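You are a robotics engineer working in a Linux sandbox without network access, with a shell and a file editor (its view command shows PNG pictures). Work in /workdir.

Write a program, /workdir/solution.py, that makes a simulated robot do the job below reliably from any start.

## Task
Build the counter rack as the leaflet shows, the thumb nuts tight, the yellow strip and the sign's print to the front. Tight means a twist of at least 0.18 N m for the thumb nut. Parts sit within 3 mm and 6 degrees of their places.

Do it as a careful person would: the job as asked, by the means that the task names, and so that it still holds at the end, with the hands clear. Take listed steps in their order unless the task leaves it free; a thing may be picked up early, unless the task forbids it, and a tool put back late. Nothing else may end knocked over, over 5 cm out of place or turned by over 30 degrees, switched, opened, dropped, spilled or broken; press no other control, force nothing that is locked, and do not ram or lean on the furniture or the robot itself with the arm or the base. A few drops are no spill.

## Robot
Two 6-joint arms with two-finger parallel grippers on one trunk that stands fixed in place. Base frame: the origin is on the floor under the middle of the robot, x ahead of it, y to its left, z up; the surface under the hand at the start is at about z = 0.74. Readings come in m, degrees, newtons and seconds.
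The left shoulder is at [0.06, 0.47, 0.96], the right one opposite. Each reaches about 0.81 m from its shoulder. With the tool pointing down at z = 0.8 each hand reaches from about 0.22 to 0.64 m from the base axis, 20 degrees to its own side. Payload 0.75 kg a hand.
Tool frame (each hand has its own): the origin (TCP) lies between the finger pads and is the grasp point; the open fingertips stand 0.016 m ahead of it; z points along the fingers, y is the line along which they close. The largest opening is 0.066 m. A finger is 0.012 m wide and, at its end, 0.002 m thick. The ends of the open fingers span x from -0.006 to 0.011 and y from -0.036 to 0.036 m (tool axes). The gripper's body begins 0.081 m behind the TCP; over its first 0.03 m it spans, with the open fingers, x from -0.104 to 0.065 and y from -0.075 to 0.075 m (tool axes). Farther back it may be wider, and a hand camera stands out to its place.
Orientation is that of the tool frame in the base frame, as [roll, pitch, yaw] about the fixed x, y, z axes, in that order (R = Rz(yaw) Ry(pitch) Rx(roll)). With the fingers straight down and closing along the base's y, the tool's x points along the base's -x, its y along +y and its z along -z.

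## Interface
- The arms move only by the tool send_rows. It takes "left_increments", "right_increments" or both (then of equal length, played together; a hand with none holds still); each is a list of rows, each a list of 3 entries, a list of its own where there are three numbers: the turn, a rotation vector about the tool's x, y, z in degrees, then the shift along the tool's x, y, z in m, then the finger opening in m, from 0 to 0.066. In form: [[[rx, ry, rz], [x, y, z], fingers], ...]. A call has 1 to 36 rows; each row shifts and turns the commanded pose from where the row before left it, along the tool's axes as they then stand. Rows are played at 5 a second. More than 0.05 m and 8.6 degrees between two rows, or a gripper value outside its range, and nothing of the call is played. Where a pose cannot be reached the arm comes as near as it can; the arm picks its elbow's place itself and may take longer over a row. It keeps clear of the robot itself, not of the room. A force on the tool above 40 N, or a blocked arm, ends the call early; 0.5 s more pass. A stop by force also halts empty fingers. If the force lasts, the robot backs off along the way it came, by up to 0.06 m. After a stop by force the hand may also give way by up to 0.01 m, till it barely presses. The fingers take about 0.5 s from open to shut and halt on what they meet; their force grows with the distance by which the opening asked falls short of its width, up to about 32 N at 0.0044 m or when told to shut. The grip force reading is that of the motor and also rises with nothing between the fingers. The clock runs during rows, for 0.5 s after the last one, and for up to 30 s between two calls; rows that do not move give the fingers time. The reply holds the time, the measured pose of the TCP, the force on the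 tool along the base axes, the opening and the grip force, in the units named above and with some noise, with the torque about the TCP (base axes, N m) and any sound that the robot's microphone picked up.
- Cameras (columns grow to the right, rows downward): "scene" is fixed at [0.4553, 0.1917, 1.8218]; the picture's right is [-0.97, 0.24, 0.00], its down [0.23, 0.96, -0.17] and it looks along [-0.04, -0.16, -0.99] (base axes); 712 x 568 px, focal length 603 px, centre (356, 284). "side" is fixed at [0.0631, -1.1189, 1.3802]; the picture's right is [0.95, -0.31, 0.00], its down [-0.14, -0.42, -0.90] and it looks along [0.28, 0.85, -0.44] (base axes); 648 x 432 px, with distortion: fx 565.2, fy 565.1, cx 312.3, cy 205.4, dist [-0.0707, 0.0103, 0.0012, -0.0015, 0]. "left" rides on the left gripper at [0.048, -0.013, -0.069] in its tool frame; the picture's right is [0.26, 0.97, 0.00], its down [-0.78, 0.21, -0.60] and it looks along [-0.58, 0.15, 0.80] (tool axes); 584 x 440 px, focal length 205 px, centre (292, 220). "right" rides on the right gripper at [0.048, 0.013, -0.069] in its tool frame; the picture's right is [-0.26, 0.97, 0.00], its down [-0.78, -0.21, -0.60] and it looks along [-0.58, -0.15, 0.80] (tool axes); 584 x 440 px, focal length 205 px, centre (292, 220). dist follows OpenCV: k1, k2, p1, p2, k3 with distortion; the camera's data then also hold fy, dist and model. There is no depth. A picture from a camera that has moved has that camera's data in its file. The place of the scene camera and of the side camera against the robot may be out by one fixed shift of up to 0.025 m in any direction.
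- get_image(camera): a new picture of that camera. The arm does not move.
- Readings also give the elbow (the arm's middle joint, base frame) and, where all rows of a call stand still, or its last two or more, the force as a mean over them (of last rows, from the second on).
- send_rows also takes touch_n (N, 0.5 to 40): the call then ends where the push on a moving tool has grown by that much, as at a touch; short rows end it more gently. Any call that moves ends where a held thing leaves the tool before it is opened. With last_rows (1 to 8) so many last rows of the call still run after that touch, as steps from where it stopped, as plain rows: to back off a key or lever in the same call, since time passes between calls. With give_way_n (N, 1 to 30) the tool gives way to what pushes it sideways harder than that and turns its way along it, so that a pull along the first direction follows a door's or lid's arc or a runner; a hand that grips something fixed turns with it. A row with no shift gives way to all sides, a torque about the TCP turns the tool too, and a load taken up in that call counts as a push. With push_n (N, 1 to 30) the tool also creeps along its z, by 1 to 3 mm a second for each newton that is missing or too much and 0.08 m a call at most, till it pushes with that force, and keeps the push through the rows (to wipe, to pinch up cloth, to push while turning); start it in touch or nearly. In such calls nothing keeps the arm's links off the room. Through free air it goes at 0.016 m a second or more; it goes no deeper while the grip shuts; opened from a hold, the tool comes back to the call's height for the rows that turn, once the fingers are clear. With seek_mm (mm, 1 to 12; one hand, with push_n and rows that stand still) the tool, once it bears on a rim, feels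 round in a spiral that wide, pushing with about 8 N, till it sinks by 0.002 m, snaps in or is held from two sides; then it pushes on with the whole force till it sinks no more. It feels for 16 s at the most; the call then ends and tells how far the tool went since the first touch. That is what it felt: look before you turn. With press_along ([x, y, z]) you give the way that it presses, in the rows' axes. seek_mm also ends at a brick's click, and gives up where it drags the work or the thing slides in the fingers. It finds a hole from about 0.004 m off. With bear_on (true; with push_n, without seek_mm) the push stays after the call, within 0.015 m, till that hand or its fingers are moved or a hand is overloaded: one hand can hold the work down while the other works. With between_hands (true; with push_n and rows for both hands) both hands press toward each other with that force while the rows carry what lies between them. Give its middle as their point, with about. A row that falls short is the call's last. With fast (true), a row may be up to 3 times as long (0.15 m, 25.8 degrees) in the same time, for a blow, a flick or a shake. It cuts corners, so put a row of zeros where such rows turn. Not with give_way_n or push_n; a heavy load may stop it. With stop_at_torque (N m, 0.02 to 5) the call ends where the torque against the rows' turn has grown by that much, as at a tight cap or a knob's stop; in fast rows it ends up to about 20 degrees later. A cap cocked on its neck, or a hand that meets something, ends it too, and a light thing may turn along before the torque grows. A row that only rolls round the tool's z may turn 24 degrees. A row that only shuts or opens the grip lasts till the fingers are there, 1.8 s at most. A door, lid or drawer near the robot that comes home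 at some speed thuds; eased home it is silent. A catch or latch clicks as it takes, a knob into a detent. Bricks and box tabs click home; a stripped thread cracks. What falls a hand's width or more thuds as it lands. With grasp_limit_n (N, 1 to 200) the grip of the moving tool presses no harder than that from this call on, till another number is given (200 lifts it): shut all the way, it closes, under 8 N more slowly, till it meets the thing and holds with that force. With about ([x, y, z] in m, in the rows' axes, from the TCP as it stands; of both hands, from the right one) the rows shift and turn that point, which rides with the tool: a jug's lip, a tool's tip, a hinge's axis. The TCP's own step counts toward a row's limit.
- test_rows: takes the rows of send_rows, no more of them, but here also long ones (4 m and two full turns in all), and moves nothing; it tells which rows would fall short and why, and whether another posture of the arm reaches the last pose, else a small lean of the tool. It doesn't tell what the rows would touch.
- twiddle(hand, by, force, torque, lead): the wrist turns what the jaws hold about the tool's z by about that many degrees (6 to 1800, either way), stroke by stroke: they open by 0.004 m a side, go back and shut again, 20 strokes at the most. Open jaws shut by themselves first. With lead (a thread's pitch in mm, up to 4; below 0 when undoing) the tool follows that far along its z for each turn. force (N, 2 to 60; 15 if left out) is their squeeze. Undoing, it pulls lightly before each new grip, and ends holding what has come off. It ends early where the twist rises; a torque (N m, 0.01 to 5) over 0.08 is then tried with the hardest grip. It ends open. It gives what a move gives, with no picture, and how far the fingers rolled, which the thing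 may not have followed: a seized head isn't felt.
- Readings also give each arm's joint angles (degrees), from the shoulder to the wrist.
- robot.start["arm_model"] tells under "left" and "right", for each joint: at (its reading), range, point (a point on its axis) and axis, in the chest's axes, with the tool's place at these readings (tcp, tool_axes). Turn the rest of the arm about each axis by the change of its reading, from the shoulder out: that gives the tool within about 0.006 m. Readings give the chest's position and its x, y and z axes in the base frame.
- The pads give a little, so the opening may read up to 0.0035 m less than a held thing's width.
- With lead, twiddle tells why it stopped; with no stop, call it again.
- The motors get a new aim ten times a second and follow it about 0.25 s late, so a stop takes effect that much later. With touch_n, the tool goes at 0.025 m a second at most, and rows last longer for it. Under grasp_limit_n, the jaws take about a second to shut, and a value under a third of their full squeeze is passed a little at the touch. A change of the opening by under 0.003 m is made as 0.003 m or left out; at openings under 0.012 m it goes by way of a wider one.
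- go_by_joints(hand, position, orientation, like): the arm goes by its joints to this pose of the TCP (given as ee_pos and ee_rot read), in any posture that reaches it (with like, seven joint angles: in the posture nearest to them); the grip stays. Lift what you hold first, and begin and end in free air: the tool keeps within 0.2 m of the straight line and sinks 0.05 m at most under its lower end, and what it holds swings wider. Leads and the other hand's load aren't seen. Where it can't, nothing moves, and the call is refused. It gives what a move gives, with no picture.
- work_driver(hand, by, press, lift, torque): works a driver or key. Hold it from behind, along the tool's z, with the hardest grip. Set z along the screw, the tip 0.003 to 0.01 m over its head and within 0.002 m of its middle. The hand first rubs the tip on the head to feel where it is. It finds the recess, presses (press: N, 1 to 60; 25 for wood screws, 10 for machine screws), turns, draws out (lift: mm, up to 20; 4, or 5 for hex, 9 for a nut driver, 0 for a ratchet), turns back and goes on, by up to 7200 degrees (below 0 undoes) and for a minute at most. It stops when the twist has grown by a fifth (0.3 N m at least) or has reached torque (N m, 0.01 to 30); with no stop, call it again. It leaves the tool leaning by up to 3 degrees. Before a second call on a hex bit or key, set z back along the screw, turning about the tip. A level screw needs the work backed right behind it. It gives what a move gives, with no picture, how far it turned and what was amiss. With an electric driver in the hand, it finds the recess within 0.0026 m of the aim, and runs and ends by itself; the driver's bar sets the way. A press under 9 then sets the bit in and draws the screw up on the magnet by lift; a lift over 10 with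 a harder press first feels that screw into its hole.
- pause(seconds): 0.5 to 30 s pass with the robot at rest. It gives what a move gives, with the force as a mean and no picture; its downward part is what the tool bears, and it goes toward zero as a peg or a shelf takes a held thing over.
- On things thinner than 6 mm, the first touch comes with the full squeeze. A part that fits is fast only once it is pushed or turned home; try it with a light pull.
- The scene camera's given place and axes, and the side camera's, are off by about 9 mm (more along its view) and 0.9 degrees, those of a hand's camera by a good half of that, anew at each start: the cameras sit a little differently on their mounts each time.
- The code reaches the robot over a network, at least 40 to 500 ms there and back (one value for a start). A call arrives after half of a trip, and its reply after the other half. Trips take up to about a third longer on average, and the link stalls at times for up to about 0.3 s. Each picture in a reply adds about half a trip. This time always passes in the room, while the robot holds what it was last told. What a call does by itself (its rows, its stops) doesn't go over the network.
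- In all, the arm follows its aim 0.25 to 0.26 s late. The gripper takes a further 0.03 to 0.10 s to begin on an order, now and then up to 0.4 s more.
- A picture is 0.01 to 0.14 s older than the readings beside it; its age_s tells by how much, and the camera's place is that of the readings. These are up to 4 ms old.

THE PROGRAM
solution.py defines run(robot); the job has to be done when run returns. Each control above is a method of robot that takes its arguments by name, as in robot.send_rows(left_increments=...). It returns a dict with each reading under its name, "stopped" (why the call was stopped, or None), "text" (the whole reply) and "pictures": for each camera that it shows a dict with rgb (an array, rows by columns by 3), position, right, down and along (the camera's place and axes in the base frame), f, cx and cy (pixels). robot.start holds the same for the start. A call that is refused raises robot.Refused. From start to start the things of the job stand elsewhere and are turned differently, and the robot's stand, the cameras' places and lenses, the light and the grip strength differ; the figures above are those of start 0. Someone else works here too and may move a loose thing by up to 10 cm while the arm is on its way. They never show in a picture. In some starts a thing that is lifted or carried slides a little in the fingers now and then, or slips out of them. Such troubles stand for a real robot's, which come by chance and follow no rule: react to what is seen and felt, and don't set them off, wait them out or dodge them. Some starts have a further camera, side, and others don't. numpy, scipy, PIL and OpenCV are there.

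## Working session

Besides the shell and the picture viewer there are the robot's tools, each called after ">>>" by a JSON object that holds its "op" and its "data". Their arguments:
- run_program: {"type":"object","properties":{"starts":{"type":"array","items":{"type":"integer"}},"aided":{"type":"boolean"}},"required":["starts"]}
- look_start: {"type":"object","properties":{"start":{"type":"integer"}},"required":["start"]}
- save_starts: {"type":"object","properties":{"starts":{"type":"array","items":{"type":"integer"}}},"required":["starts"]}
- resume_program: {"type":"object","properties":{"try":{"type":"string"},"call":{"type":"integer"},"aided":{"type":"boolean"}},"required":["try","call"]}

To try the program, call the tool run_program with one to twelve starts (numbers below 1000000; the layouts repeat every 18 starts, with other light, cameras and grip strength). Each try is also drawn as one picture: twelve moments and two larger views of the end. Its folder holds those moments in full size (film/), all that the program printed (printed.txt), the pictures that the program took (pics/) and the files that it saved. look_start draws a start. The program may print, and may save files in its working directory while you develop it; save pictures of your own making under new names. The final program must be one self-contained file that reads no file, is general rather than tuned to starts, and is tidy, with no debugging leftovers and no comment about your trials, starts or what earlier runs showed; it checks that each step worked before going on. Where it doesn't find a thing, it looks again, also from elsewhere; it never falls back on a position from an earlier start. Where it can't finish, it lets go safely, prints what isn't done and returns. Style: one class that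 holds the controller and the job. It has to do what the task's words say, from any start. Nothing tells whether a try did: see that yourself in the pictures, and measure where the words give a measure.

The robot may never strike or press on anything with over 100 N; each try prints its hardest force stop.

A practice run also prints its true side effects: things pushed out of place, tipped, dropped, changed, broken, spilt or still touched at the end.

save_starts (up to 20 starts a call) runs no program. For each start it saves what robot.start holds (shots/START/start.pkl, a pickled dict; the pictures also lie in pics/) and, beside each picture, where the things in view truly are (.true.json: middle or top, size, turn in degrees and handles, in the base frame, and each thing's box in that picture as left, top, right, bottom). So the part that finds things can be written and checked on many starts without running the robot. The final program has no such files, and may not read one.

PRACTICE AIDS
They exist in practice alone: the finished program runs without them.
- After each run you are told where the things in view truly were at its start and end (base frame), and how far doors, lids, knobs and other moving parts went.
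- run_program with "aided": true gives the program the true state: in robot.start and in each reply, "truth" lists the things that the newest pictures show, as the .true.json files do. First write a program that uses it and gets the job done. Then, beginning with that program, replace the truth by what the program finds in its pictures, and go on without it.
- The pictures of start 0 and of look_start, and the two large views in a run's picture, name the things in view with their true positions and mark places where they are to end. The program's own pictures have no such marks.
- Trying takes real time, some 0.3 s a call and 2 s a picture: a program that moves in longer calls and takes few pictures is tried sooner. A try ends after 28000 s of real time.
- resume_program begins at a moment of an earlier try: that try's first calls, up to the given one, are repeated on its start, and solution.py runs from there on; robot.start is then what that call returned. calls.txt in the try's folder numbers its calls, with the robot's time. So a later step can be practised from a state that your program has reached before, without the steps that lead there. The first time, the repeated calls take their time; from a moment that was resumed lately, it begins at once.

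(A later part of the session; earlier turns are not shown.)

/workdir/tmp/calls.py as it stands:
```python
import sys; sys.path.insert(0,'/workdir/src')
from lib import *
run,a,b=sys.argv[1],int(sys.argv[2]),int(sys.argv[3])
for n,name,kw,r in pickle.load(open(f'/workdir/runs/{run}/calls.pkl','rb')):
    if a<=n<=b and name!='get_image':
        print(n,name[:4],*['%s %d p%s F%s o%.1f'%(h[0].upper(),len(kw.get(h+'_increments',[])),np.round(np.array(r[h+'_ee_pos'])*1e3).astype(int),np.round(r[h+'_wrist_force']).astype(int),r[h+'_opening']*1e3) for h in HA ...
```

View /workdir/tmp/a.png

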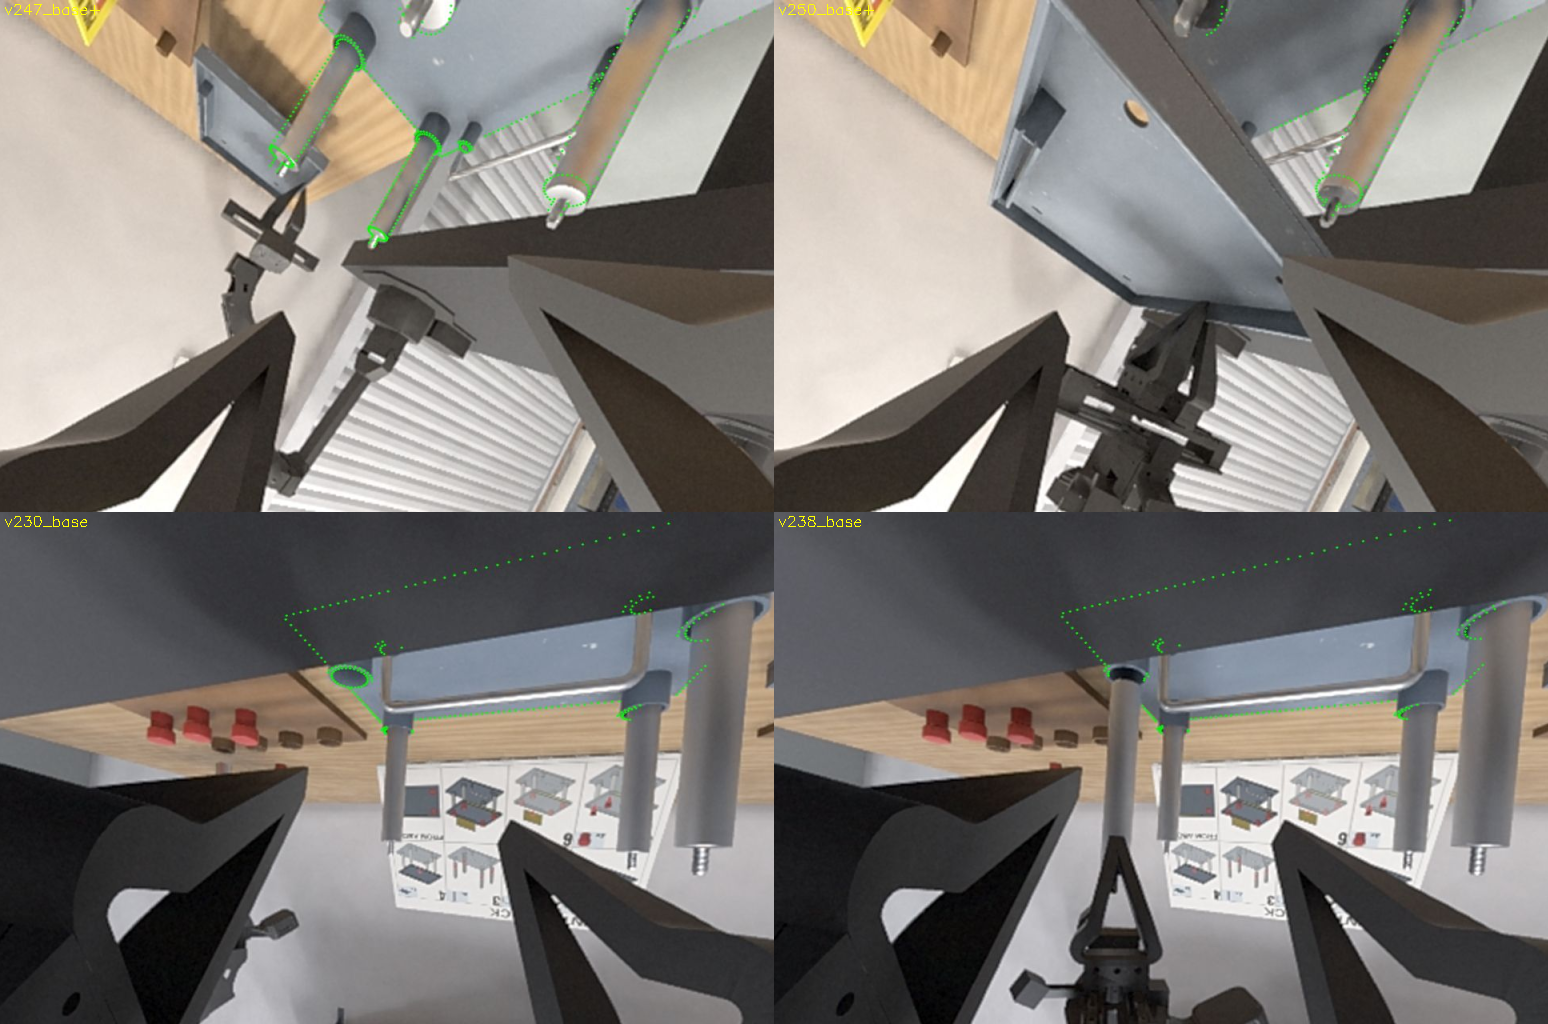

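```bash
cd /workdir/runs; sed -n '/===== the base/,$p' 024_start2/log.txt | cut -c1-170 | head -24; n=$(grep -m1 STOP 024_start2/log.txt | sed 's/\[\([0-9]*\)\].*/\1/'); python3 ../tmp/calls.py 024_start2 $((n-30)) $n | grep " L .* R "; python3 ../tmp/calls.py 024_start14 73 83;  sed -n '/===== the base/,/===== the guard/p' 024_start10/log.txt | cut -c1-170 | head -14; grep -h SLID 024_start4/log.txt
```

```text
[60] ===== the base t 144.7 cpu 29
[63]   fit left base 258 0.92 strain 1.1 [ 0.9  1.2  0.   0.2  0.3 -0.3] sd [0.1 0.1 0.1]
[63]   fit left base 216 0.82 strain 0.9 [-0.9 -1.3  0.1 -0.2 -0.3 -0.3] sd [0.1 0.1 0.1]
[63] PINS 25 41 [((0.095, -0.048), 0, np.float64(0.6)), ((-0.095, 0.048), 24, np.float64(0.17))]
[65]   fit left base 143 0.84 strain 1.6 [-1.6 -3.   0.4  0.1 -0.5  0.4] sd [0.1 0.1 0.2]
[68] settle left True 2 [ 0.1  1.1 -1.6] -> [ 0.6  0.2 -0.3] [-0.2 -0.3 -0. ]
[71]   fit right base 104 0.79 strain 1.4 [ 0.6  5.6 -2.1  0.3  0.   0.6] sd [0.2 0.3 0.4]
[75] settle right True 3 [-1.5  0.1 -0.9] -> [-0.4  0.8 -0.2] [ 0.2 -0.1 -0.1]
[88] SLID [-4, -1, 1, 3] 40 True [0.402 0.017] -168
[90]   fit left base 254 0.9 strain 2.5 [ 1.3  0.4 -1.   0.6  0.4 -2.5] sd [0.1 0.1 0.2]
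[90]   fit left base 233 0.81 strain 2.4 [-1.7 -0.3 -0.8 -0.4 -0.5 -2.3] sd [0.1 0.1 0.2]
[90] PINS 19 19 [((-0.095, -0.048), 0, np.float64(0.6)), ((0.095, 0.048), 0, np.float64(0.6))]
[92]   fit left base 125 0.78 strain 2.0 [-1.   2.2 -0.  -0.5  0.4  0.2] sd [0.1 0.2 0.4]
[96] settle left True 3 [ 0.9  1.2 -0.5] -> [ 0.4 -0.5 -2. ] [-0.  -0.2  0. ]
[99]   fit right base 199 0.85 strain 1.0 [ 0.4 -1.3 -1.1 -0.3 -0.  -0.1] sd [0.2 0.1 0.1]
[102] settle right True 2 [-2.1 -0.3 -1.5] -> [0.1 1.  0.3] [ 0.1  0.  -0.3]
[105] STOP send_rows stopped in row 9 (right hand): the held thing left the tool; the commanded pose is now the measured one
[105] FAULT stopped in row 9 (right hand): the held thing left the tool; the commanded pose is now the measured one ['place_base', 'slide_base', 'slide_base', 'follow', '
[126] SURVEY edge 0.324 leaflet [0.744 0.04 ] [('base', [21, -22, -1, -18]), ('pan', [-8, -3, 0, 1]), ('post board', [0.537, -0.261, 0.752]), ('sign board', [0.636, 0.357
[139] SURVEY edge 0.324 leaflet [0.744 0.04 ] [('base', [21, -22, -1, -18]), ('pan', [-7, -3, 0, 1]), ('post board', [0.537, -0.261, 0.752]), ('sign board', [0.636, 0.357
[152] SURVEY edge 0.324 leaflet [0.744 0.04 ] [('base', [21, -22, -1, -18]), ('pan', [-7, -3, 0, 1]), ('post board', [0.537, -0.261, 0.752]), ('sign board', [0.636, 0.357
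[165] SURVEY edge 0.324 leaflet [0.744 0.04 ] [('base', [21, -22, -1, -18]), ('pan', [-7, -3, 0, 1]), ('post board', [0.537, -0.261, 0.752]), ('sign board', [0.636, 0.357
[165] CHECKPOINT thebase
[165] ===== clearing the hands t 449.2 cpu 96
77 send L 2 p[516 117 772] F[-7  5  2] o28.2 R 2 p[418 -60 775] F[-3 -7  4] o28.2 
78 send L 29 p[308  54 771] F[-12  27   2] o27.9 R 29 p[506  -8 777] F[-19 -23   8] o27.5 
79 send L 3 p[305  48 771] F[-13  26   0] o27.5 R 3 p[506  -6 776] F[-15 -22   6] o27.5 
80 send L 3 p[304  47 771] F[-8 18  0] o27.9 R 3 p[507  -4 776] F[-17 -26   7] o27.5 
83 send L 2 p[304  48 771] F[-1  2 -2] o43.9 R 2 p[506  -2 777] F[ 9 10 -2] o43.5 
104 send L 2 p[491  79 772] F[ 11 -11   7] o27.5 R 2 p[317 -34 770] F[1 2 8] o28.9 
105 send L 22 p[439 117 773] F[-2  1  0] o27.2 R 22 p[372 -71 774] F[1 1 0] o0.0 stopped in row 9 (right hand): the held thing left the tool; the commanded pose is now the measured 
73 send R 10 p[435  44 800] F[1 0 2] o44.0 
74 send R 6 p[434  45 779] F[1 0 4] o44.0 
75 send L 2 p[536 229 772] F[ 8 -3  5] o27.6 R 2 p[435  45 778] F[4 5 7] o28.2 
76 send L 18 p[402 198 772] F[ 11  -8 -12] o27.6 R 18 p[303  13 780] F[  8  12 -11] o27.8 
77 send L 3 p[401 198 772] F[ 10  -6 -15] o27.6 R 3 p[302  13 780] F[ 8  8 -9] o27.8 
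78 send L 3 p[400 197 773] F[  9  -4 -15] o27.6 R 3 p[300  13 780] F[ 8  7 -9] o27.8 
79 send L 3 p[400 198 773] F[ 3 -4 -6] o27.6 
80 send R 3 p[298  13 780] F[ 2  5 -4] o28.0 
81 send L 2 p[400 198 772] F[ 1 -3 -2] o44.4 R 2 p[298  13 780] F[ 2  4 -3] o44.0 
82 send R 7 p[300  13 833] F[ 0 -1 -6] o44.0 
83 send R 24 p[ 305 -687 1053] F[ 7 -6  2] o44.0 
[59] ===== the base t 144.9 cpu 28
[61]   fit left base 294 0.9 strain 1.2 [ 0.1  0.4  0.2  0.4  0.2 -0. ] sd [0.1 0.1 0.1]
[61]   fit left base 254 0.8 strain 1.1 [-0.  -0.3  0.3 -0.4 -0.2 -0. ] sd [0.1 0.1 0.2]
[61] PINS 14 14 [((-0.095, -0.048), 0, np.float64(0.6)), ((0.095, -0.048), 24, np.float64(0.17))]
[63]   fit left base 43 0.26 strain 5.7 [ 19.3 -25.3   0.4  -0.1  -0.   10.8] sd [0.6 1.1 1.1]
[63] FAULT the base isn't where it was ['place_base', 'slide_base', 'slide_base']
[72] SURVEY edge 0.328 leaflet [0.752 0.102] [('base', [2, 13, 0, 1]), ('pan', [0, 13, 0, 0]), ('post board', [0.544, -0.192, 0.752]), ('sign board', [0.629, 0.398, 0.757
[74]   fit left base 276 0.88 strain 1.2 [-1.4  1.   0.3  0.4  0.2 -0.1] sd [0.1 0.1 0.1]
[74]   fit left base 238 0.78 strain 1.1 [ 1.4 -0.9  0.5 -0.3 -0.2 -0. ] sd [0.1 0.1 0.2]
[74] PINS 1 22 []
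[75] SLID [3, 15, 0, 1] 21 False [0.6117 0.0938] -78
[75] CHECKPOINT thebase
[75] ===== the guard t 183.1 cpu 34
[83] SLID [-3, -5, 0, 0] 6 True [0.327 0.075] -90
```

```bash
cd /workdir/src; wc -l *.py; cat mk.sh; cat p0_head.py p1_geom.py
```

```text
     2 an1.py
    41 f1.py
    30 fake.py
   129 hook.py
    85 lib.py
    42 p0_head.py
   126 p1_geom.py
   244 p2_vision.py
   271 p3_parts.py
   146 p3b_survey.py
    63 p4_styles.py
   389 p5_control.py
   174 p6_survey.py
   226 p7_hands.py
   320 p8_job.py
     4 p9_tail.py
    34 x1.py
    29 x2.py
    34 x3.py
    29 x4.py
    31 x5.py
    26 x6.py
    22 x7.py
    20 x8.py
    16 x9.py
     1 xa.py
  2534 total
#!/bin/bash
# mk.sh experiment.py : builds a development solution.py
cd /workdir/src; cat p[0-8]*_*.py hook.py $1 > ../solution.py; python3 -m py_compile ../solution.py && echo built
"""Builds the counter rack: guard, posts, top pan, thumb nuts and sign, in the leaflet's order.

Poses are 4x4 matrices, lengths metres and angles radians. A part's own frame has x along its
length, y towards its rear and z up, with the origin in the middle of its underside.
"""
from functools import partial
from itertools import dropwhile, product, takewhile
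from types import SimpleNamespace

import cv2
import numpy as np
from scipy.optimize import least_squares
from scipy.spatial.transform import Rotation

MM = 1e-3
DEG = np.pi / 180
UP = np.array([0.0, 0.0, 1.0])
TABLE = 0.74

# The arms.
HANDS = ("left", "right")
OTHER = {"left": "right", "right": "left"}
SIDE = {"left": 1, "right": -1}
SHOULDER = {hand: np.array([0.06, 0.47 * SIDE[hand], 0.96]) for hand in HANDS}
UPPER_ARM = np.array([0.05955, 0.0, 0.3])
FOREARM = 0.3
HAND_LENGTH = 0.1997
REACH = 0.592
JOINT_LOW = np.array([-170, -100, 13, -168, 10, -168]) * DEG
JOINT_HIGH = np.array([170, 68, 165, 168, 120, 168]) * DEG
STIFFNESS = np.array([43.0, 106.0, 140.0, 10.0, 37.0, 10.0])
OPEN = 0.066
LENS = np.array([0.048, 0.0, -0.069])
PINCH = np.array([0.003, 0.0, 0.008])

# Colour contrasts, as weights on the logarithms of red, green and blue.
BRIGHT = np.array([1.0, 1.0, 1.0]) / 3
BLUE = np.array([-1.0, 0.0, 1.0])
RED = np.array([1.0, -1.0, 0.0])
YELLOW = np.array([0.0, 1.0, -1.0])
ANY = np.zeros(3)


def pose(position=(0, 0, 0), rotation=None):
    matrix = np.eye(4)
    matrix[:3, 3] = position
    if rotation is not None:
        matrix[:3, :3] = rotation
    return matrix


def shift(x=0.0, y=0.0, z=0.0):
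    return pose((x, y, z))


def turn(axis, angle):
    """Rotation about the x (0), y (1) or z (2) axis."""
    matrix = np.eye(4)
    i, j = (axis + 1) % 3, (axis + 2) % 3
    matrix[i, i] = matrix[j, j] = np.cos(angle)
    matrix[j, i], matrix[i, j] = np.sin(angle), -np.sin(angle)
    return matrix


def inverse(matrix):
    return pose(-matrix[:3, :3].T @ matrix[:3, 3], matrix[:3, :3].T)


def from_twist(twist):
    return pose(twist[:3], Rotation.from_rotvec(twist[3:]).as_matrix())


def to_twist(matrix):
    return np.r_[matrix[:3, 3], Rotation.from_matrix(matrix[:3, :3]).as_rotvec()]


def apply(matrix, points):
    return np.asarray(points, float) @ matrix[:3, :3].T + matrix[:3, 3]


def norm(vectors):
    return np.linalg.norm(vectors, axis=-1)


def unit(vectors):
    return vectors / (norm(vectors)[..., None] + 1e-12)


def wrap(angle, period=2 * np.pi):
    return (angle + period / 2) % period - period / 2


def heading(vector):
    return np.arctan2(vector[1], vector[0])


def angle_between(a, b):
    return np.arccos(np.clip(unit(a) @ unit(b), -1, 1))


def level(matrix, height=None):
    """The upright pose with the same place and heading."""
    x, y, z = matrix[:3, 3]
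    return shift(x, y, z if height is None else height) @ turn(2, heading(matrix[:3, 0]))


def blend(a, b, share):
    return a @ from_twist(share * to_twist(inverse(a) @ b))


def forearm(hand, q):
    """The frame at the elbow whose x axis runs to the wrist."""
    return pose(SHOULDER[hand]) @ turn(2, q[0]) @ turn(1, q[1]) @ pose(UPPER_ARM) @ turn(1, q[2] - np.pi / 2)


def forward(hand, q):
    """Tool pose for six joint angles."""
    wrist = turn(0, q[3]) @ turn(1, q[4]) @ turn(0, q[5]) @ turn(1, np.pi / 2)
    return forearm(hand, q) @ shift(FOREARM) @ wrist @ shift(z=HAND_LENGTH)


def to_wrist(hand, tool):
    """Vector from the shoulder to the wrist."""
    return tool[:3, 3] - HAND_LENGTH * tool[:3, 2] - SHOULDER[hand]


def backward(hand, tool):
    """Joint angles for a tool pose, with the elbow up and the wrist bent downwards."""
    wrist, upper = to_wrist(hand, tool), norm(UPPER_ARM)
    crank = np.arctan2(UPPER_ARM[0], UPPER_ARM[2])
    bend = np.arccos(np.clip((wrist @ wrist - upper ** 2 - FOREARM ** 2) / (2 * upper * FOREARM), -1, 1))
    waist, elbow = heading(wrist), bend + crank
    shoulder = (np.arctan2(norm(wrist[:2]), wrist[2]) - crank
                - np.arctan2(FOREARM * np.sin(bend), upper + FOREARM * np.cos(bend)))
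    rest = inverse(turn(2, waist) @ turn(1, shoulder + elbow - np.pi / 2)) @ tool @ turn(1, -np.pi / 2)
    return np.array([waist, shoulder, elbow, np.arctan2(rest[1, 0], -rest[2, 0]),
                     np.arccos(np.clip(rest[0, 0], -1, 1)), np.arctan2(rest[0, 1], rest[0, 2])])


def reachable(hand, tool, reach=REACH):
    q = backward(hand, tool)
    return norm(to_wrist(hand, tool)) <= reach and (q > JOINT_LOW).all() and (q < JOINT_HIGH).all()


def jacobian(hand, q, point):
    """Motion of a point that rides with the tool, and the tool's turning, per joint angle."""
    tool = forward(hand, q)
    columns = []
    for step in np.eye(6) * 1e-6:
        moved = forward(hand, q + step) @ inverse(tool)
        columns.append(np.r_[apply(moved, point) - point, to_twist(moved)[3:]] / 1e-6)
    return np.array(columns).T


def lag(q, way):
    """How far each joint's aim has to lead for the joint to move forwards (1) or backwards (-1)."""
    lean = q[1] / DEG
    ahead = np.array([0.16, -0.007 * lean, 0.25, 0.22, 0.3, 0.18])
    behind = np.array([-0.19, -1.85 - 0.027 * lean, -0.85, -0.12, -0.38, -0.18])
    return ((ahead + behind) / 2 + way * (ahead - behind) / 2) * DEG


def pointing(hand, position, yaw, tilt=0.0):
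    """Tool pose with the fingers down, its x at this heading, then tilted away from the shoulder."""
    outward = heading(np.asarray(position) - SHOULDER[hand])
    lean = turn(2, outward) @ turn(1, -tilt) @ turn(2, -outward)
    return pose(position) @ lean @ turn(2, yaw) @ turn(0, np.pi)
```

```bash
cd /workdir/src; cat p2_vision.py p3_parts.py
```

```text
# An outline is an array of edge samples: point, direction along the edge, direction across it,
# and the contrast that rises in that direction (ANY where its sign isn't known).

def line(start, end, inward, contrast, spacing=4 * MM):
    start, end = np.array(start, float), np.array(end, float)
    count = max(3, int(norm(end - start) / spacing))
    points = start + (np.arange(count)[:, None] + 0.5) / count * (end - start)
    return np.hstack([points, np.tile(np.r_[unit(end - start), inward, contrast], (count, 1))])


def ring(centre, radius, contrast, count=24):
    angles = (np.arange(count) + 0.5) * 2 * np.pi / count
    out = np.c_[np.cos(angles), np.sin(angles), np.zeros(count)]
    return np.hstack([centre + radius * out, np.cross(UP, out), -out, np.tile(contrast, (count, 1))])


def rectangle(centre, half_x, half_y, contrast, spacing=5 * MM):
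    corners = centre + np.array([[-1, -1, 0], [1, -1, 0], [1, 1, 0], [-1, 1, 0]]) * [half_x, half_y, 0]
    return np.vstack([line(a, b, np.cross(UP, unit(b - a)), contrast, spacing)
                      for a, b in zip(corners, np.roll(corners, -1, 0))])


def rod(start, end, radius, eye, contrast, spacing=4 * MM):
    """The two sides of a round bar as seen from the eye."""
    start, end = np.array(start, float), np.array(end, float)
    axis = unit(end - start)
    towards = eye - start - (eye - start) @ axis * axis
    near = min(radius / norm(towards), 0.99)
    sides = []
    for sign in (1, -1):
        out = near * unit(towards) + sign * np.sqrt(1 - near ** 2) * np.cross(axis, unit(towards))
        sides.append(line(start + radius * out, end + radius * out, -out, contrast, spacing))
    return np.vstack(sides)


def facing(samples, eye):
    """Which samples lie on a side that is turned to the eye."""
    return ((eye - samples[:, :3]) * samples[:, 6:9]).sum(1) < 0


def placed(matrix, samples):
    rotation = matrix[:3, :3].T
    return np.hstack([apply(matrix, samples[:, :3]), samples[:, 3:6] @ rotation,
                      samples[:, 6:9] @ rotation, samples[:, 9:]])


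def box(centre, half):
    return SimpleNamespace(frame=pose(centre), half=np.array(half, float), round=False)


def drum(x, y, low, high, radius):
    return SimpleNamespace(frame=shift(x, y, (low + high) / 2),
                           half=np.array([radius, radius, (high - low) / 2]), round=True)


def moved(matrix, solids):
    return [SimpleNamespace(frame=matrix @ s.frame, half=s.half, round=s.round) for s in solids]


def hidden(points, eye, solids, margin=-0.4 * MM):
    """Which points lie behind one of the solids."""
    result = np.zeros(len(points), bool)
    for solid in solids:
        local, half = inverse(solid.frame), solid.half + margin
        start = apply(local, eye)
        ray = apply(local, points) - start + 1e-12
        first, last = (-half - start) / ray, (half - start) / ray
        enter, leave = np.minimum(first, last).max(1), np.maximum(first, last).min(1)
        if solid.round:
            square = (ray[:, :2] ** 2).sum(1)
            middle = -(ray[:, :2] @ start[:2]) / square
            chord = middle ** 2 - (start[:2] @ start[:2] - half[0] ** 2) / square
            root = np.sqrt(np.maximum(chord, 0))
            enter, leave = np.maximum(enter, middle - root), np.minimum(leave, middle + root)
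        result |= np.maximum(enter, 0) < np.minimum(leave, 1)
    return result


def camera_pose(picture):
    axes = np.array([picture["right"], picture["down"], picture["along"]]).T
    return pose(picture["position"], Rotation.from_matrix(axes).as_matrix())


def make_view(picture, camera):
    rgb = np.asarray(picture["rgb"])
    tone = np.log(cv2.GaussianBlur(rgb.astype(np.float32), (0, 0), 0.6) + 40)
    return SimpleNamespace(rgb=rgb, tone=tone, camera=camera, focal=picture["f"], slopes={},
                           centre=np.array([picture["cx"], picture["cy"]]) - 0.5,
                           free=np.ones(rgb.shape[:2], bool))


def project(view, points):
    local = apply(inverse(view.camera), points)
    return view.focal * local[..., :2] / np.maximum(local[..., 2:], 1e-3) + view.centre


def rays(view, pixels):
    pixels = np.asarray(pixels, float)
    local = np.concatenate([(pixels - view.centre) / view.focal, np.ones(pixels.shape[:-1] + (1,))], -1)
    return unit(local @ view.camera[:3, :3].T)


def on_plane(view, pixels, height):
    ray, eye = rays(view, pixels), view.camera[:3, 3]
    return eye + ray * ((height - eye[2]) / np.minimum(ray[..., 2:], -1e-3))


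def sample(image, pixels):
    pixels = np.asarray(pixels, np.float32)
    return cv2.remap(image, pixels[..., 0], pixels[..., 1], cv2.INTER_LINEAR, borderMode=cv2.BORDER_REPLICATE)


def in_sight(view, pixels):
    height, width = view.free.shape
    u, v = np.clip(np.round(pixels), -1, 9999).astype(int).T
    inside = (u > 2) & (u < width - 3) & (v > 2) & (v < height - 3)
    return inside & view.free[np.clip(v, 0, height - 1), np.clip(u, 0, width - 1)]


def edges_in(view, outline, place, solids=()):
    """The outline's unhidden samples, with their pixels and their normals in the picture."""
    eye = view.camera[:3, 3]
    samples = placed(place, outline(apply(inverse(place), eye)))
    samples = samples[~hidden(samples[:, :3], eye, solids, MM)]
    points = samples[:, :3]
    pixels = project(view, points)
    along = unit(project(view, points + 1e-4 * samples[:, 3:6]) - pixels)
    normals = along[:, ::-1] * [1, -1]
    inward = project(view, points + 1e-4 * samples[:, 6:9]) - pixels
    normals *= np.where((inward * normals).sum(1) < 0, -1, 1)[:, None]
    return samples, pixels, normals


def response(change, contrast):
    return np.where(contrast.any(-1), (change * contrast).sum(-1), norm(change) / np.sqrt(3))


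def find_edges(view, pixels, normals, contrasts, width):
    """Looks along each normal for the best edge of the right kind; gives offsets and strengths."""
    steps = np.arange(-np.ceil(width) - 1, np.ceil(width) + 1.01, 0.5)
    across = pixels[:, None] + steps[:, None] * normals[:, None]
    along = normals[:, None, ::-1] * [1, -1]
    profile = sum(sample(view.tone, across + k * along) for k in (-1, 0, 1)) / 3
    strength = response(profile[:, 2:] - profile[:, :-2], contrasts[:, None])
    before, peak, after = strength[:, :-2], strength[:, 1:-1], strength[:, 2:]
    score = peak * ((peak >= before) & (peak > after)) * np.exp(-0.75 * (steps[2:-2] / width) ** 2)
    best = np.arange(len(pixels)), score.argmax(1)
    curve = np.minimum(before[best] - 2 * peak[best] + after[best], -1e-9)
    offsets = steps[2:-2][best[1]] + np.clip(0.25 * (before[best] - after[best]) / curve, -0.5, 0.5)
    return offsets, np.where(score[best] > 0, peak[best], 0)


def adjoint(place, frame):
    """Converts twists of a frame into twists of a pose that moves with it."""
    relative = inverse(place) @ frame
    rotation, offset = relative[:3, :3], relative[:3, 3]
    return np.block([[rotation, np.cross(offset, rotation.T).T], [np.zeros((3, 3)), rotation]])


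def spread(place, frame, shifts, turns):
    """Uncertainty of a pose (mm and degrees, in the axes of a frame) as twists in the pose's own frame."""
    return adjoint(place, frame) * np.r_[np.broadcast_to(shifts, 3) * MM, np.broadcast_to(turns, 3) * DEG]


def combined(*bases):
    """Independent uncertainties as one, in six columns."""
    axes, sizes, _ = np.linalg.svd(np.hstack(bases), full_matrices=False)
    return axes * sizes


def slope(view, scale):
    if scale not in view.slopes:
        smooth = cv2.GaussianBlur(view.tone, (0, 0), scale)
        change = np.stack([cv2.Sobel(smooth, -1, 1, 0), cv2.Sobel(smooth, -1, 0, 1)], 2) * (0.3 * scale)
        change[~view.free] = change[[0, -1]] = change[:, [0, -1]] = 0
        view.slopes[scale] = change
    return view.slopes[scale]


def seek(views, outline, place, basis, solids=(), scales=(4, 3, 2, 1.5, 1), tries=1000):
    """Coarse alignment of an outline: a random search that narrows in on the strongest edges."""
    rng = np.random.default_rng(0)
    size = basis.shape[1]
    best, middle, cover = np.zeros(size), np.zeros(size), np.eye(size)
    for scale in scales:
        draws = rng.multivariate_normal(middle, cover, tries)
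        draws[0] = best
        twists = draws @ basis.T
        rotations = Rotation.from_rotvec(twists[:, 3:]).as_matrix().transpose(0, 2, 1)
        score = -0.25 * (draws ** 2).sum(1)
        guess = place @ from_twist(twists[0])
        for view in views:
            samples, pixels, normals = edges_in(view, outline, guess, solids)
            near = np.flatnonzero((np.abs(pixels - view.centre) < view.centre + 20).all(1))
            near = near[::1 + len(near) // 300]
            points = apply(inverse(guess), samples[near, :3]) @ rotations + twists[:, None, :3]
            cells = np.clip(project(view, apply(place, points)) + 0.5, 0, np.array(view.free.shape[::-1]) - 1)
            change = slope(view, scale)[cells[..., 1].astype(int), cells[..., 0].astype(int)]
            across = np.einsum("knac,na->knc", change, normals[near])
            score += np.tanh(response(across, samples[near, 9:]) / 0.2).sum(1)
        elite = draws[np.argsort(-score)[:tries // 40]]
        best, middle, cover = elite[0], elite.mean(0), 1.5 * np.cov(elite.T) + 1e-3 * np.eye(size)
    return best


def fit(views, outline, place, basis, solids=(), start=None, widths=(4, 3, 2, 2, 1.5, 1.5)):
    """Fine alignment of an outline with the edges in the views.

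    Gives the pose, how many samples found their edge and what share of the visible ones that is,
    what the edges tell about a twist of the pose (an information matrix) and the doubt that remains.
    """
    state = np.zeros(basis.shape[1]) if start is None else start.copy()
    for width in widths:
        current = place @ from_twist(basis @ state)
        information, pull, count, visible = np.zeros((6, 6)), np.zeros(6), 0, 0
        for view in views:
            samples, pixels, normals = edges_in(view, outline, current, solids)
            seen = in_sight(view, pixels)
            if not seen.any():
                continue
            samples, pixels, normals = samples[seen], pixels[seen], normals[seen]
            offsets, strength = find_edges(view, pixels, normals, samples[:, 9:], width)
            local = apply(inverse(current), samples[:, :3])
            rates = np.array([((project(view, apply(current @ from_twist(step), local)) - pixels) * normals).sum(1)
                              for step in np.eye(6) * 1e-6]).T / 1e-6
            noise = max(0.35, width / 4)
            weight = np.clip(strength / 0.06, 0, 1) ** 2 / (noise * (1 + (offsets / noise) ** 2)) ** 2
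            information += rates.T @ (rates * weight[:, None])
            pull += rates.T @ (weight * offsets)
            count += int(((np.abs(offsets) < 0.8) & (strength > 0.025)).sum())
            visible += len(samples)
        sureness = basis.T @ information @ basis + np.eye(len(state))
        state += np.linalg.solve(sureness, basis.T @ pull - state)
    doubt = basis @ np.linalg.cholesky(np.linalg.inv((sureness + 3 * np.eye(len(state))) / 4))
    return SimpleNamespace(place=place @ from_twist(basis @ state), count=count, share=count / max(visible, 1),
                           information=information, doubt=doubt, strain=norm(state), merit=count ** 2 / max(visible, 1))


def locate(views, outline, place, basis, solids=()):
    """The better of a fit from the expected pose and one from a coarse search round it."""
    starts = None, seek(views, outline, place, basis, solids)
    return max((fit(views, outline, place, basis, solids, start) for start in starts), key=lambda f: f.count - f.strain ** 2)


def finger_outline(opening):
    lines = []
    for side in (1, -1):
        scale, gap = np.array([1, side, 1]) * MM, np.array([0, side * opening / 2, 0])
        for start, end, inward in (((8.76, 3.74, 13), (18.39, 24.74, -35), (-1, 0, 0)),
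                                   ((-2.59, 0.4, 12), (-23.26, 6.13, -45), (0, side, 0))):
            lines.append(line(gap + scale * start, gap + scale * end, inward, -BRIGHT, 2.5 * MM))
    return np.vstack(lines)


def mask_fingers(view, tool, opening):
    """Marks the part of a hand camera's picture that its own fingers cover."""
    covered = np.zeros(view.free.shape, np.uint8)
    for side in (1, -1):
        corners = np.array([(-23.3, 6.1, -45), (-1.5, 0, 16), (8.2, 0, 16), (8.2, 2.4, 16), (18.4, 24.7, -35),
                            (26, 4, -45), (26, 40, -45)]) * [1, side, 1] * MM + [0, side * opening / 2, 0]
        low, tip, inner, outer, high, near, far = project(view, apply(tool, corners))
        down, out = 1500 * unit(low - tip), 1500 * unit(high - outer)
        for polygon in ([low + down, tip, inner, outer, high + out, high + out + down],
                        [near, near + 1500 * unit(far - near), near + down]):
            cv2.fillPoly(covered, [np.round(polygon).astype(np.int32)], 1)
    view.free = cv2.dilate(covered, np.ones((7, 7), np.uint8)) == 0


def grid(*axes):
    return np.stack(np.meshgrid(*axes, indexing="ij"), -1).reshape(-1, len(axes))


def surface_points(solids, spacing=0.016):
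    points = []
    for solid in solids:
        local = grid(*(np.linspace(-h, h, int(2 * h / spacing) + 2) for h in solid.half))
        local = local[(np.abs(local) > solid.half - 1e-9).sum(1) > solid.round]
        if solid.round:
            local[:, :2] = unit(local[:, :2]) * solid.half[0]
        points.append(apply(solid.frame, local))
    return np.vstack(points)


def distances(points, solids, most=0.04):
    """Each point's distance from the nearest solid, negative inside it, up to a limit."""
    least = np.full(len(points), float(most))
    for solid in solids:
        extent = np.abs(solid.frame[:3, :3]) @ solid.half + most
        near = np.flatnonzero(points[:, 2] < solid.frame[2, 3] + extent[2])
        near = near[(np.abs(points[near] - solid.frame[:3, 3]) < extent).all(1)]
        if len(near):
            local = apply(inverse(solid.frame), points[near])
            if solid.round:
                beyond = np.c_[norm(local[:, :2]), np.abs(local[:, 2])] - solid.half[1:]
            else:
                beyond = np.abs(local) - solid.half
            least[near] = np.minimum(least[near], norm(np.maximum(beyond, 0)) + np.minimum(beyond.max(1), 0))
    return least


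HAND_SOLIDS = [box((-0.02, 0, -0.11), (0.085, 0.075, 0.03)), box((0, 0, -0.18), (0.035, 0.035, 0.05)),
               box((0.05, 0, -0.072), (0.015, 0.03, 0.01)), box((0.004, 0, -0.055), (0.032, 0.06, 0.026)),
               box((0.003, 0, -0.008), (0.016, 0.03, 0.024))]
# The table top, and the robot's own deck with the feet of its arms.
SURROUNDINGS = ([box((0.6, 0, TABLE - 0.05), (0.45, 1, 0.05)), box((-0.1, 0, 0.735), (0.27, 0.66, 0.1))]
                + [drum(x, y, 0.8, 0.96, 0.08) for x, y, _ in SHOULDER.values()])
FOREARM_SOLIDS = [box((0.13, 0, 0), (0.16, 0.032, 0.032))]
BODY_POINTS, FOREARM_POINTS = surface_points(HAND_SOLIDS[:3], 0.02), surface_points(FOREARM_SOLIDS, 0.035)


def arm_solids(hand, tool):
    return moved(tool, HAND_SOLIDS) + moved(forearm(hand, backward(hand, tool)), FOREARM_SOLIDS)


def forearm_points(hand, tool):
    return apply(forearm(hand, backward(hand, tool)), FOREARM_POINTS)


def hand_points(opening):
    """Points on the fingers, the camera and the body of a gripper, in the tool frame."""
    share, across, outer, side = grid(np.linspace(0, 1, 13), (0, 0.5, 1), (0, 1), (1, -1)).T
    low, high = -2 - 26 * share, 8 + 20 * share
    thick = 7 * share + outer * (2.4 + 25 * share)
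    fingers = np.c_[low + across * (high - low), side * (opening / MM / 2 + thick), 16 - 72 * share]
    knuckles = grid((-30, 0, 36), np.array([-1, 1]) * (opening / MM / 2 + 35), (-50, -65))
    return np.vstack([fingers * MM, knuckles * MM, BODY_POINTS])


def gripping(point, yaw=0.0, lean=0.0, roll=0.0):
    """Tool pose that pinches a point from above: headed, rolled sideways, and leant over its camera."""
    return pose(point) @ turn(2, yaw) @ turn(0, roll) @ turn(1, lean) @ turn(0, np.pi) @ pose(-PINCH)


# The parts.
HALF_LENGTH, HALF_DEPTH = 0.125, 0.08
PLATE, SEAT = 0.014, 0.016
SOCKETS = [(x, y) for x in (-0.095, 0.095) for y in (0.048, -0.048)]
SOCKET_TOP, SOCKET_BORE, SOCKET_RADIUS = 0.038, 0.0119, 0.0147
PEGS = [(-0.06, -0.068), (0.06, -0.068)]
PEG_TOP, PEG_BORE, PEG_RADIUS = 0.037, 0.0049, 0.0077
BOARD, POST_BOARD_HALF, SIGN_BOARD_HALF = 0.01, (0.115, 0.085), (0.1, 0.05)
CUPS = [(x, 0.045) for x in (-0.084, -0.028, 0.028, 0.084)]
STAND_Y, HOLDER_Y = -0.025, 0.028
POST_RADIUS, POST_SHOULDER, POST_TOP, STUD_RADIUS = 0.01, 0.124, 0.138, 0.003
PAN_HEIGHT, PAN_WALL, PAN_FLOOR, HOLE_RADIUS = 0.017, 0.0028, 0.003, 0.0045
SLOT_Y, SLOT_TOP, SLOT_HALF, STRIP_HALF = 0.0708, 0.022, (0.064, 0.005), (0.1, 0.0062)
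NUT_RADIUS, NUT_HEIGHT, NECK_RADIUS, NECK_HEIGHT = 0.0136, 0.0305, 0.0107, 0.0175
PITCH, STROKE, TIGHT = 0.001, 300 * DEG, 0.3
WIRE, GUARD_BAR = 0.003, 0.055
SIGN_HALF, SIGN_HEIGHT, SIGN_THICKNESS = 0.06, 0.075, 0.003

TUBES = ([(x, y, SOCKET_TOP, SOCKET_BORE, SOCKET_RADIUS) for x, y in SOCKETS]
         + [(x, y, PEG_TOP, PEG_BORE, PEG_RADIUS) for x, y in PEGS])
BASE_SOLIDS = ([box((0, 0, PLATE / 2), (HALF_LENGTH, HALF_DEPTH, PLATE / 2))]
               + [drum(x, y, PLATE, top, radius) for x, y, top, _, radius in TUBES])
PAN_SOLIDS = ([box((0, 0, PAN_FLOOR / 2), (HALF_LENGTH, HALF_DEPTH, PAN_FLOOR / 2)),
               box((0, SLOT_Y, SLOT_TOP / 2), (*SLOT_HALF, SLOT_TOP / 2))]
              + [box((side * (HALF_LENGTH - MM), 0, PAN_HEIGHT / 2), (MM, HALF_DEPTH, PAN_HEIGHT / 2))
                 for side in (1, -1)]
              + [box((0, side * (HALF_DEPTH - MM), PAN_HEIGHT / 2), (HALF_LENGTH, MM, PAN_HEIGHT / 2))
                 for side in (1, -1)])
POST_SOLIDS = [drum(0, 0, 0, POST_SHOULDER, POST_RADIUS), drum(0, 0, POST_SHOULDER, POST_TOP, STUD_RADIUS)]
NUT_SOLIDS = [drum(0, 0, 0, NECK_HEIGHT, NECK_RADIUS), drum(0, 0, NECK_HEIGHT, NUT_HEIGHT, NUT_RADIUS)]
GUARD_SOLIDS = ([box((0, 0, GUARD_BAR), (0.06 + WIRE, WIRE, WIRE))] + [drum(x, 0, 0, GUARD_BAR, WIRE) for x, _ in PEGS])
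SIGN_SOLIDS = [box((0, 0, SIGN_HEIGHT / 2), (SIGN_HALF, SIGN_THICKNESS / 2, SIGN_HEIGHT / 2))]


def unhidden(edges, eye, solids):
    edges = np.vstack(edges)
    return edges[~hidden(edges[:, :3], eye, solids)]


def silhouette(low, high, eye, height):
    """Of the lower and upper edge of an upright wall, the samples that stand out against the background."""
    return np.vstack([edge[facing(edge, eye) == (eye[2] > level) ^ upper]
                      for edge, level, upper in ((low, height[0], False), (high, height[1], True))])


def drum_outline(low, high, radius, eye, contrast, count=24):
    ends = [ring((0, 0, z), radius, contrast, count) for z in (low, high)]
    edges = [silhouette(*ends, eye, (low, high))]
    if norm(eye[:2]) > 1.5 * radius:
        edges.append(rod((0, 0, low), (0, 0, high), radius, eye, contrast, 3 * MM))
    return np.vstack(edges)


def base_outline(eye):
    edges = [rectangle((0, 0, PLATE), HALF_LENGTH, HALF_DEPTH, BLUE)]
    for x, y, top, bore, radius in TUBES:
        count = int(2000 * radius)
        rim = ring((x, y, top), radius, BRIGHT, count)
        edges += [ring((x, y, top), bore, -BRIGHT, count), rim[facing(rim, eye)]]
    return unhidden(edges, eye, BASE_SOLIDS)


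def block_outline(centre, half_x, half_y, low, high, eye, backdrop, foot):
    """A block's edges: its top is brighter than its sides and differs from the backdrop as given."""
    top, bottom = (rectangle((*centre, z), half_x, half_y, contrast) for z, contrast in ((high, BRIGHT), (low, foot)))
    near = facing(top, eye)
    top[~near, 9:] = backdrop
    return np.vstack([top, bottom[near]])


def pan_outline(eye):
    rim, floor = (rectangle((0, 0, z), HALF_LENGTH - PAN_WALL, HALF_DEPTH - PAN_WALL, sign * BRIGHT)
                  for z, sign in ((PAN_HEIGHT, -1), (PAN_FLOOR, 1)))
    far = ~facing(rim, eye)
    edges = [block_outline((0, 0), HALF_LENGTH, HALF_DEPTH, 0, PAN_HEIGHT, eye, BLUE, ANY), rim[far], floor[far],
             block_outline((0, SLOT_Y), *SLOT_HALF, PAN_FLOOR, SLOT_TOP, eye, ANY, -BRIGHT)]
    edges += [ring((x, y, PAN_FLOOR), HOLE_RADIUS, ANY, 16) for x, y in SOCKETS]
    if eye[1] < -HALF_DEPTH - 0.05 * norm(eye):
        wall = shift(0, -HALF_DEPTH, PAN_HEIGHT / 2) @ turn(0, np.pi / 2)
        edges.append(placed(wall, rectangle((0, 0, 0), *STRIP_HALF, YELLOW, 4 * MM)))
    return unhidden(edges, eye, PAN_SOLIDS)


def post_outline(eye):
    foot = ring((0, 0, 0), POST_RADIUS, ANY)
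    edges = [ring((0, 0, POST_SHOULDER), POST_RADIUS, BLUE, 32), foot[facing(foot, eye)]]
    if norm(eye[:2]) > 2 * POST_RADIUS:
        edges += [rod((0, 0, 0), (0, 0, POST_SHOULDER), POST_RADIUS, eye, ANY),
                  rod((0, 0, POST_SHOULDER + 4 * MM), (0, 0, POST_TOP - MM), STUD_RADIUS, eye, ANY)]
    return unhidden(edges, eye, POST_SOLIDS)


def nut_outline(eye):
    head = drum_outline(NECK_HEIGHT, NUT_HEIGHT, NUT_RADIUS, eye, RED)
    neck = drum_outline(0, NECK_HEIGHT, NECK_RADIUS, eye, RED)
    beyond = [eye + 2 * (edge[:, :3] - eye) for edge in (head, neck)]
    return np.vstack([head[~hidden(beyond[0], eye, NUT_SOLIDS[:1])], neck[~hidden(beyond[1], eye, NUT_SOLIDS[1:])]])


def cap(centre, outward, eye, contrast):
    """The outline of the round end of a wire."""
    towards = unit(eye - centre)
    ahead = unit(outward - outward @ towards * towards)
    frame = pose(centre, np.array([ahead, np.cross(towards, ahead), towards]).T)
    return placed(frame, ring(np.zeros(3), WIRE, contrast, 14)[[-2, -1, 0, 1]])


def guard_outline(eye):
    edges = [rod((-0.057, 0, GUARD_BAR), (0.057, 0, GUARD_BAR), WIRE, eye, ANY, 3 * MM)]
    bar = moved(shift(z=GUARD_BAR) @ turn(1, np.pi / 2), [drum(0, 0, -0.062, 0.062, WIRE + MM)])
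    for x, _ in PEGS:
        foot = ring((x, 0, 0), WIRE, ANY, 12)
        edges += [unhidden([rod((x, 0, 0), (x, 0, GUARD_BAR), WIRE, eye, ANY, 3 * MM), foot[facing(foot, eye)]], eye, bar),
                  cap(np.array([x, 0, GUARD_BAR]), np.array([x, 0, 0.06]), eye, ANY)]
    return np.vstack(edges)


def sign_outline(eye):
    upright = shift(z=SIGN_HEIGHT / 2) @ turn(0, np.pi / 2)
    local, half = apply(inverse(upright), eye), SIGN_THICKNESS / 2
    faces = [rectangle((0, 0, z), SIGN_HALF, SIGN_HEIGHT / 2, YELLOW, 3 * MM) for z in (-half, half)]
    edges = [silhouette(*faces, local, (-half, half))]
    if local[2] > 0.25 * norm(local):
        edges.append(rectangle((0, -0.0045, half), 0.036, 0.0115, RED, 3 * MM))
    return placed(upright, np.vstack(edges))


def board_outline(half_x, half_y, eye):
    return silhouette(*(rectangle((0, 0, z), half_x, half_y, -BRIGHT) for z in (0, BOARD)), eye, (0, BOARD))


def post_board_outline(eye):
    return board_outline(*POST_BOARD_HALF, eye)


def sign_board_outline(eye):
    return board_outline(*SIGN_BOARD_HALF, eye)


KINDS = {
    "base": (base_outline, BASE_SOLIDS),
    "pan": (pan_outline, PAN_SOLIDS),
    "post": (post_outline, POST_SOLIDS),
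    "nut": (nut_outline, NUT_SOLIDS),
    "guard": (guard_outline, GUARD_SOLIDS),
    "sign": (sign_outline, SIGN_SOLIDS),
    "post board": (post_board_outline, [box((0, 0, BOARD / 2), (*POST_BOARD_HALF, BOARD / 2))]
                   + [drum(x, y, BOARD, 0.024, 0.0135) for x, y in CUPS]),
    "sign board": (sign_board_outline, [box((0, 0, BOARD / 2), (*SIGN_BOARD_HALF, BOARD / 2)),
                                        box((0, HOLDER_Y, 0.02), (0.04, 0.006, 0.01))]
                   + [drum(x, STAND_Y, BOARD, 0.034, 0.0075) for x, _ in PEGS]),
    "leaflet": (None, moved(turn(0, -20 * DEG), [box((0, 0.05, 0.15), (0.22, 0.05, 0.15))])),
}
# The flat things: the contrast against the table and its size, and the height of the edge that shows it.
FLAT = {"base": (BLUE, 0.5, PLATE), "pan": (BLUE, 0.5, PAN_HEIGHT),
        "post board": (-BRIGHT, 0.25, BOARD), "sign board": (-BRIGHT, 0.25, BOARD)}


def make_part(kind, place, carrier=None):
    outline, solids = KINDS[kind]
    return SimpleNamespace(kind=kind, place=place, carrier=carrier, outline=outline, solids=solids,
                           points=surface_points(solids), fitted=False, examined=False)


def solids_of(parts):
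    return [solid for part in parts for solid in moved(part.place, part.solids)]


def without(parts, others):
    return [part for part in parts if not any(part is other for other in others)]


def joined(parts):
    """The outline of several parts together, in the frame of the first."""
    members = [(inverse(parts[0].place) @ part.place, part) for part in parts]

    def outline(eye):
        edges = [placed(local, part.outline(apply(inverse(local), eye))) for local, part in members]
        return unhidden(edges, eye, [solid for local, part in members for solid in moved(local, part.solids)])

    return outline if len(parts) > 1 else parts[0].outline
```

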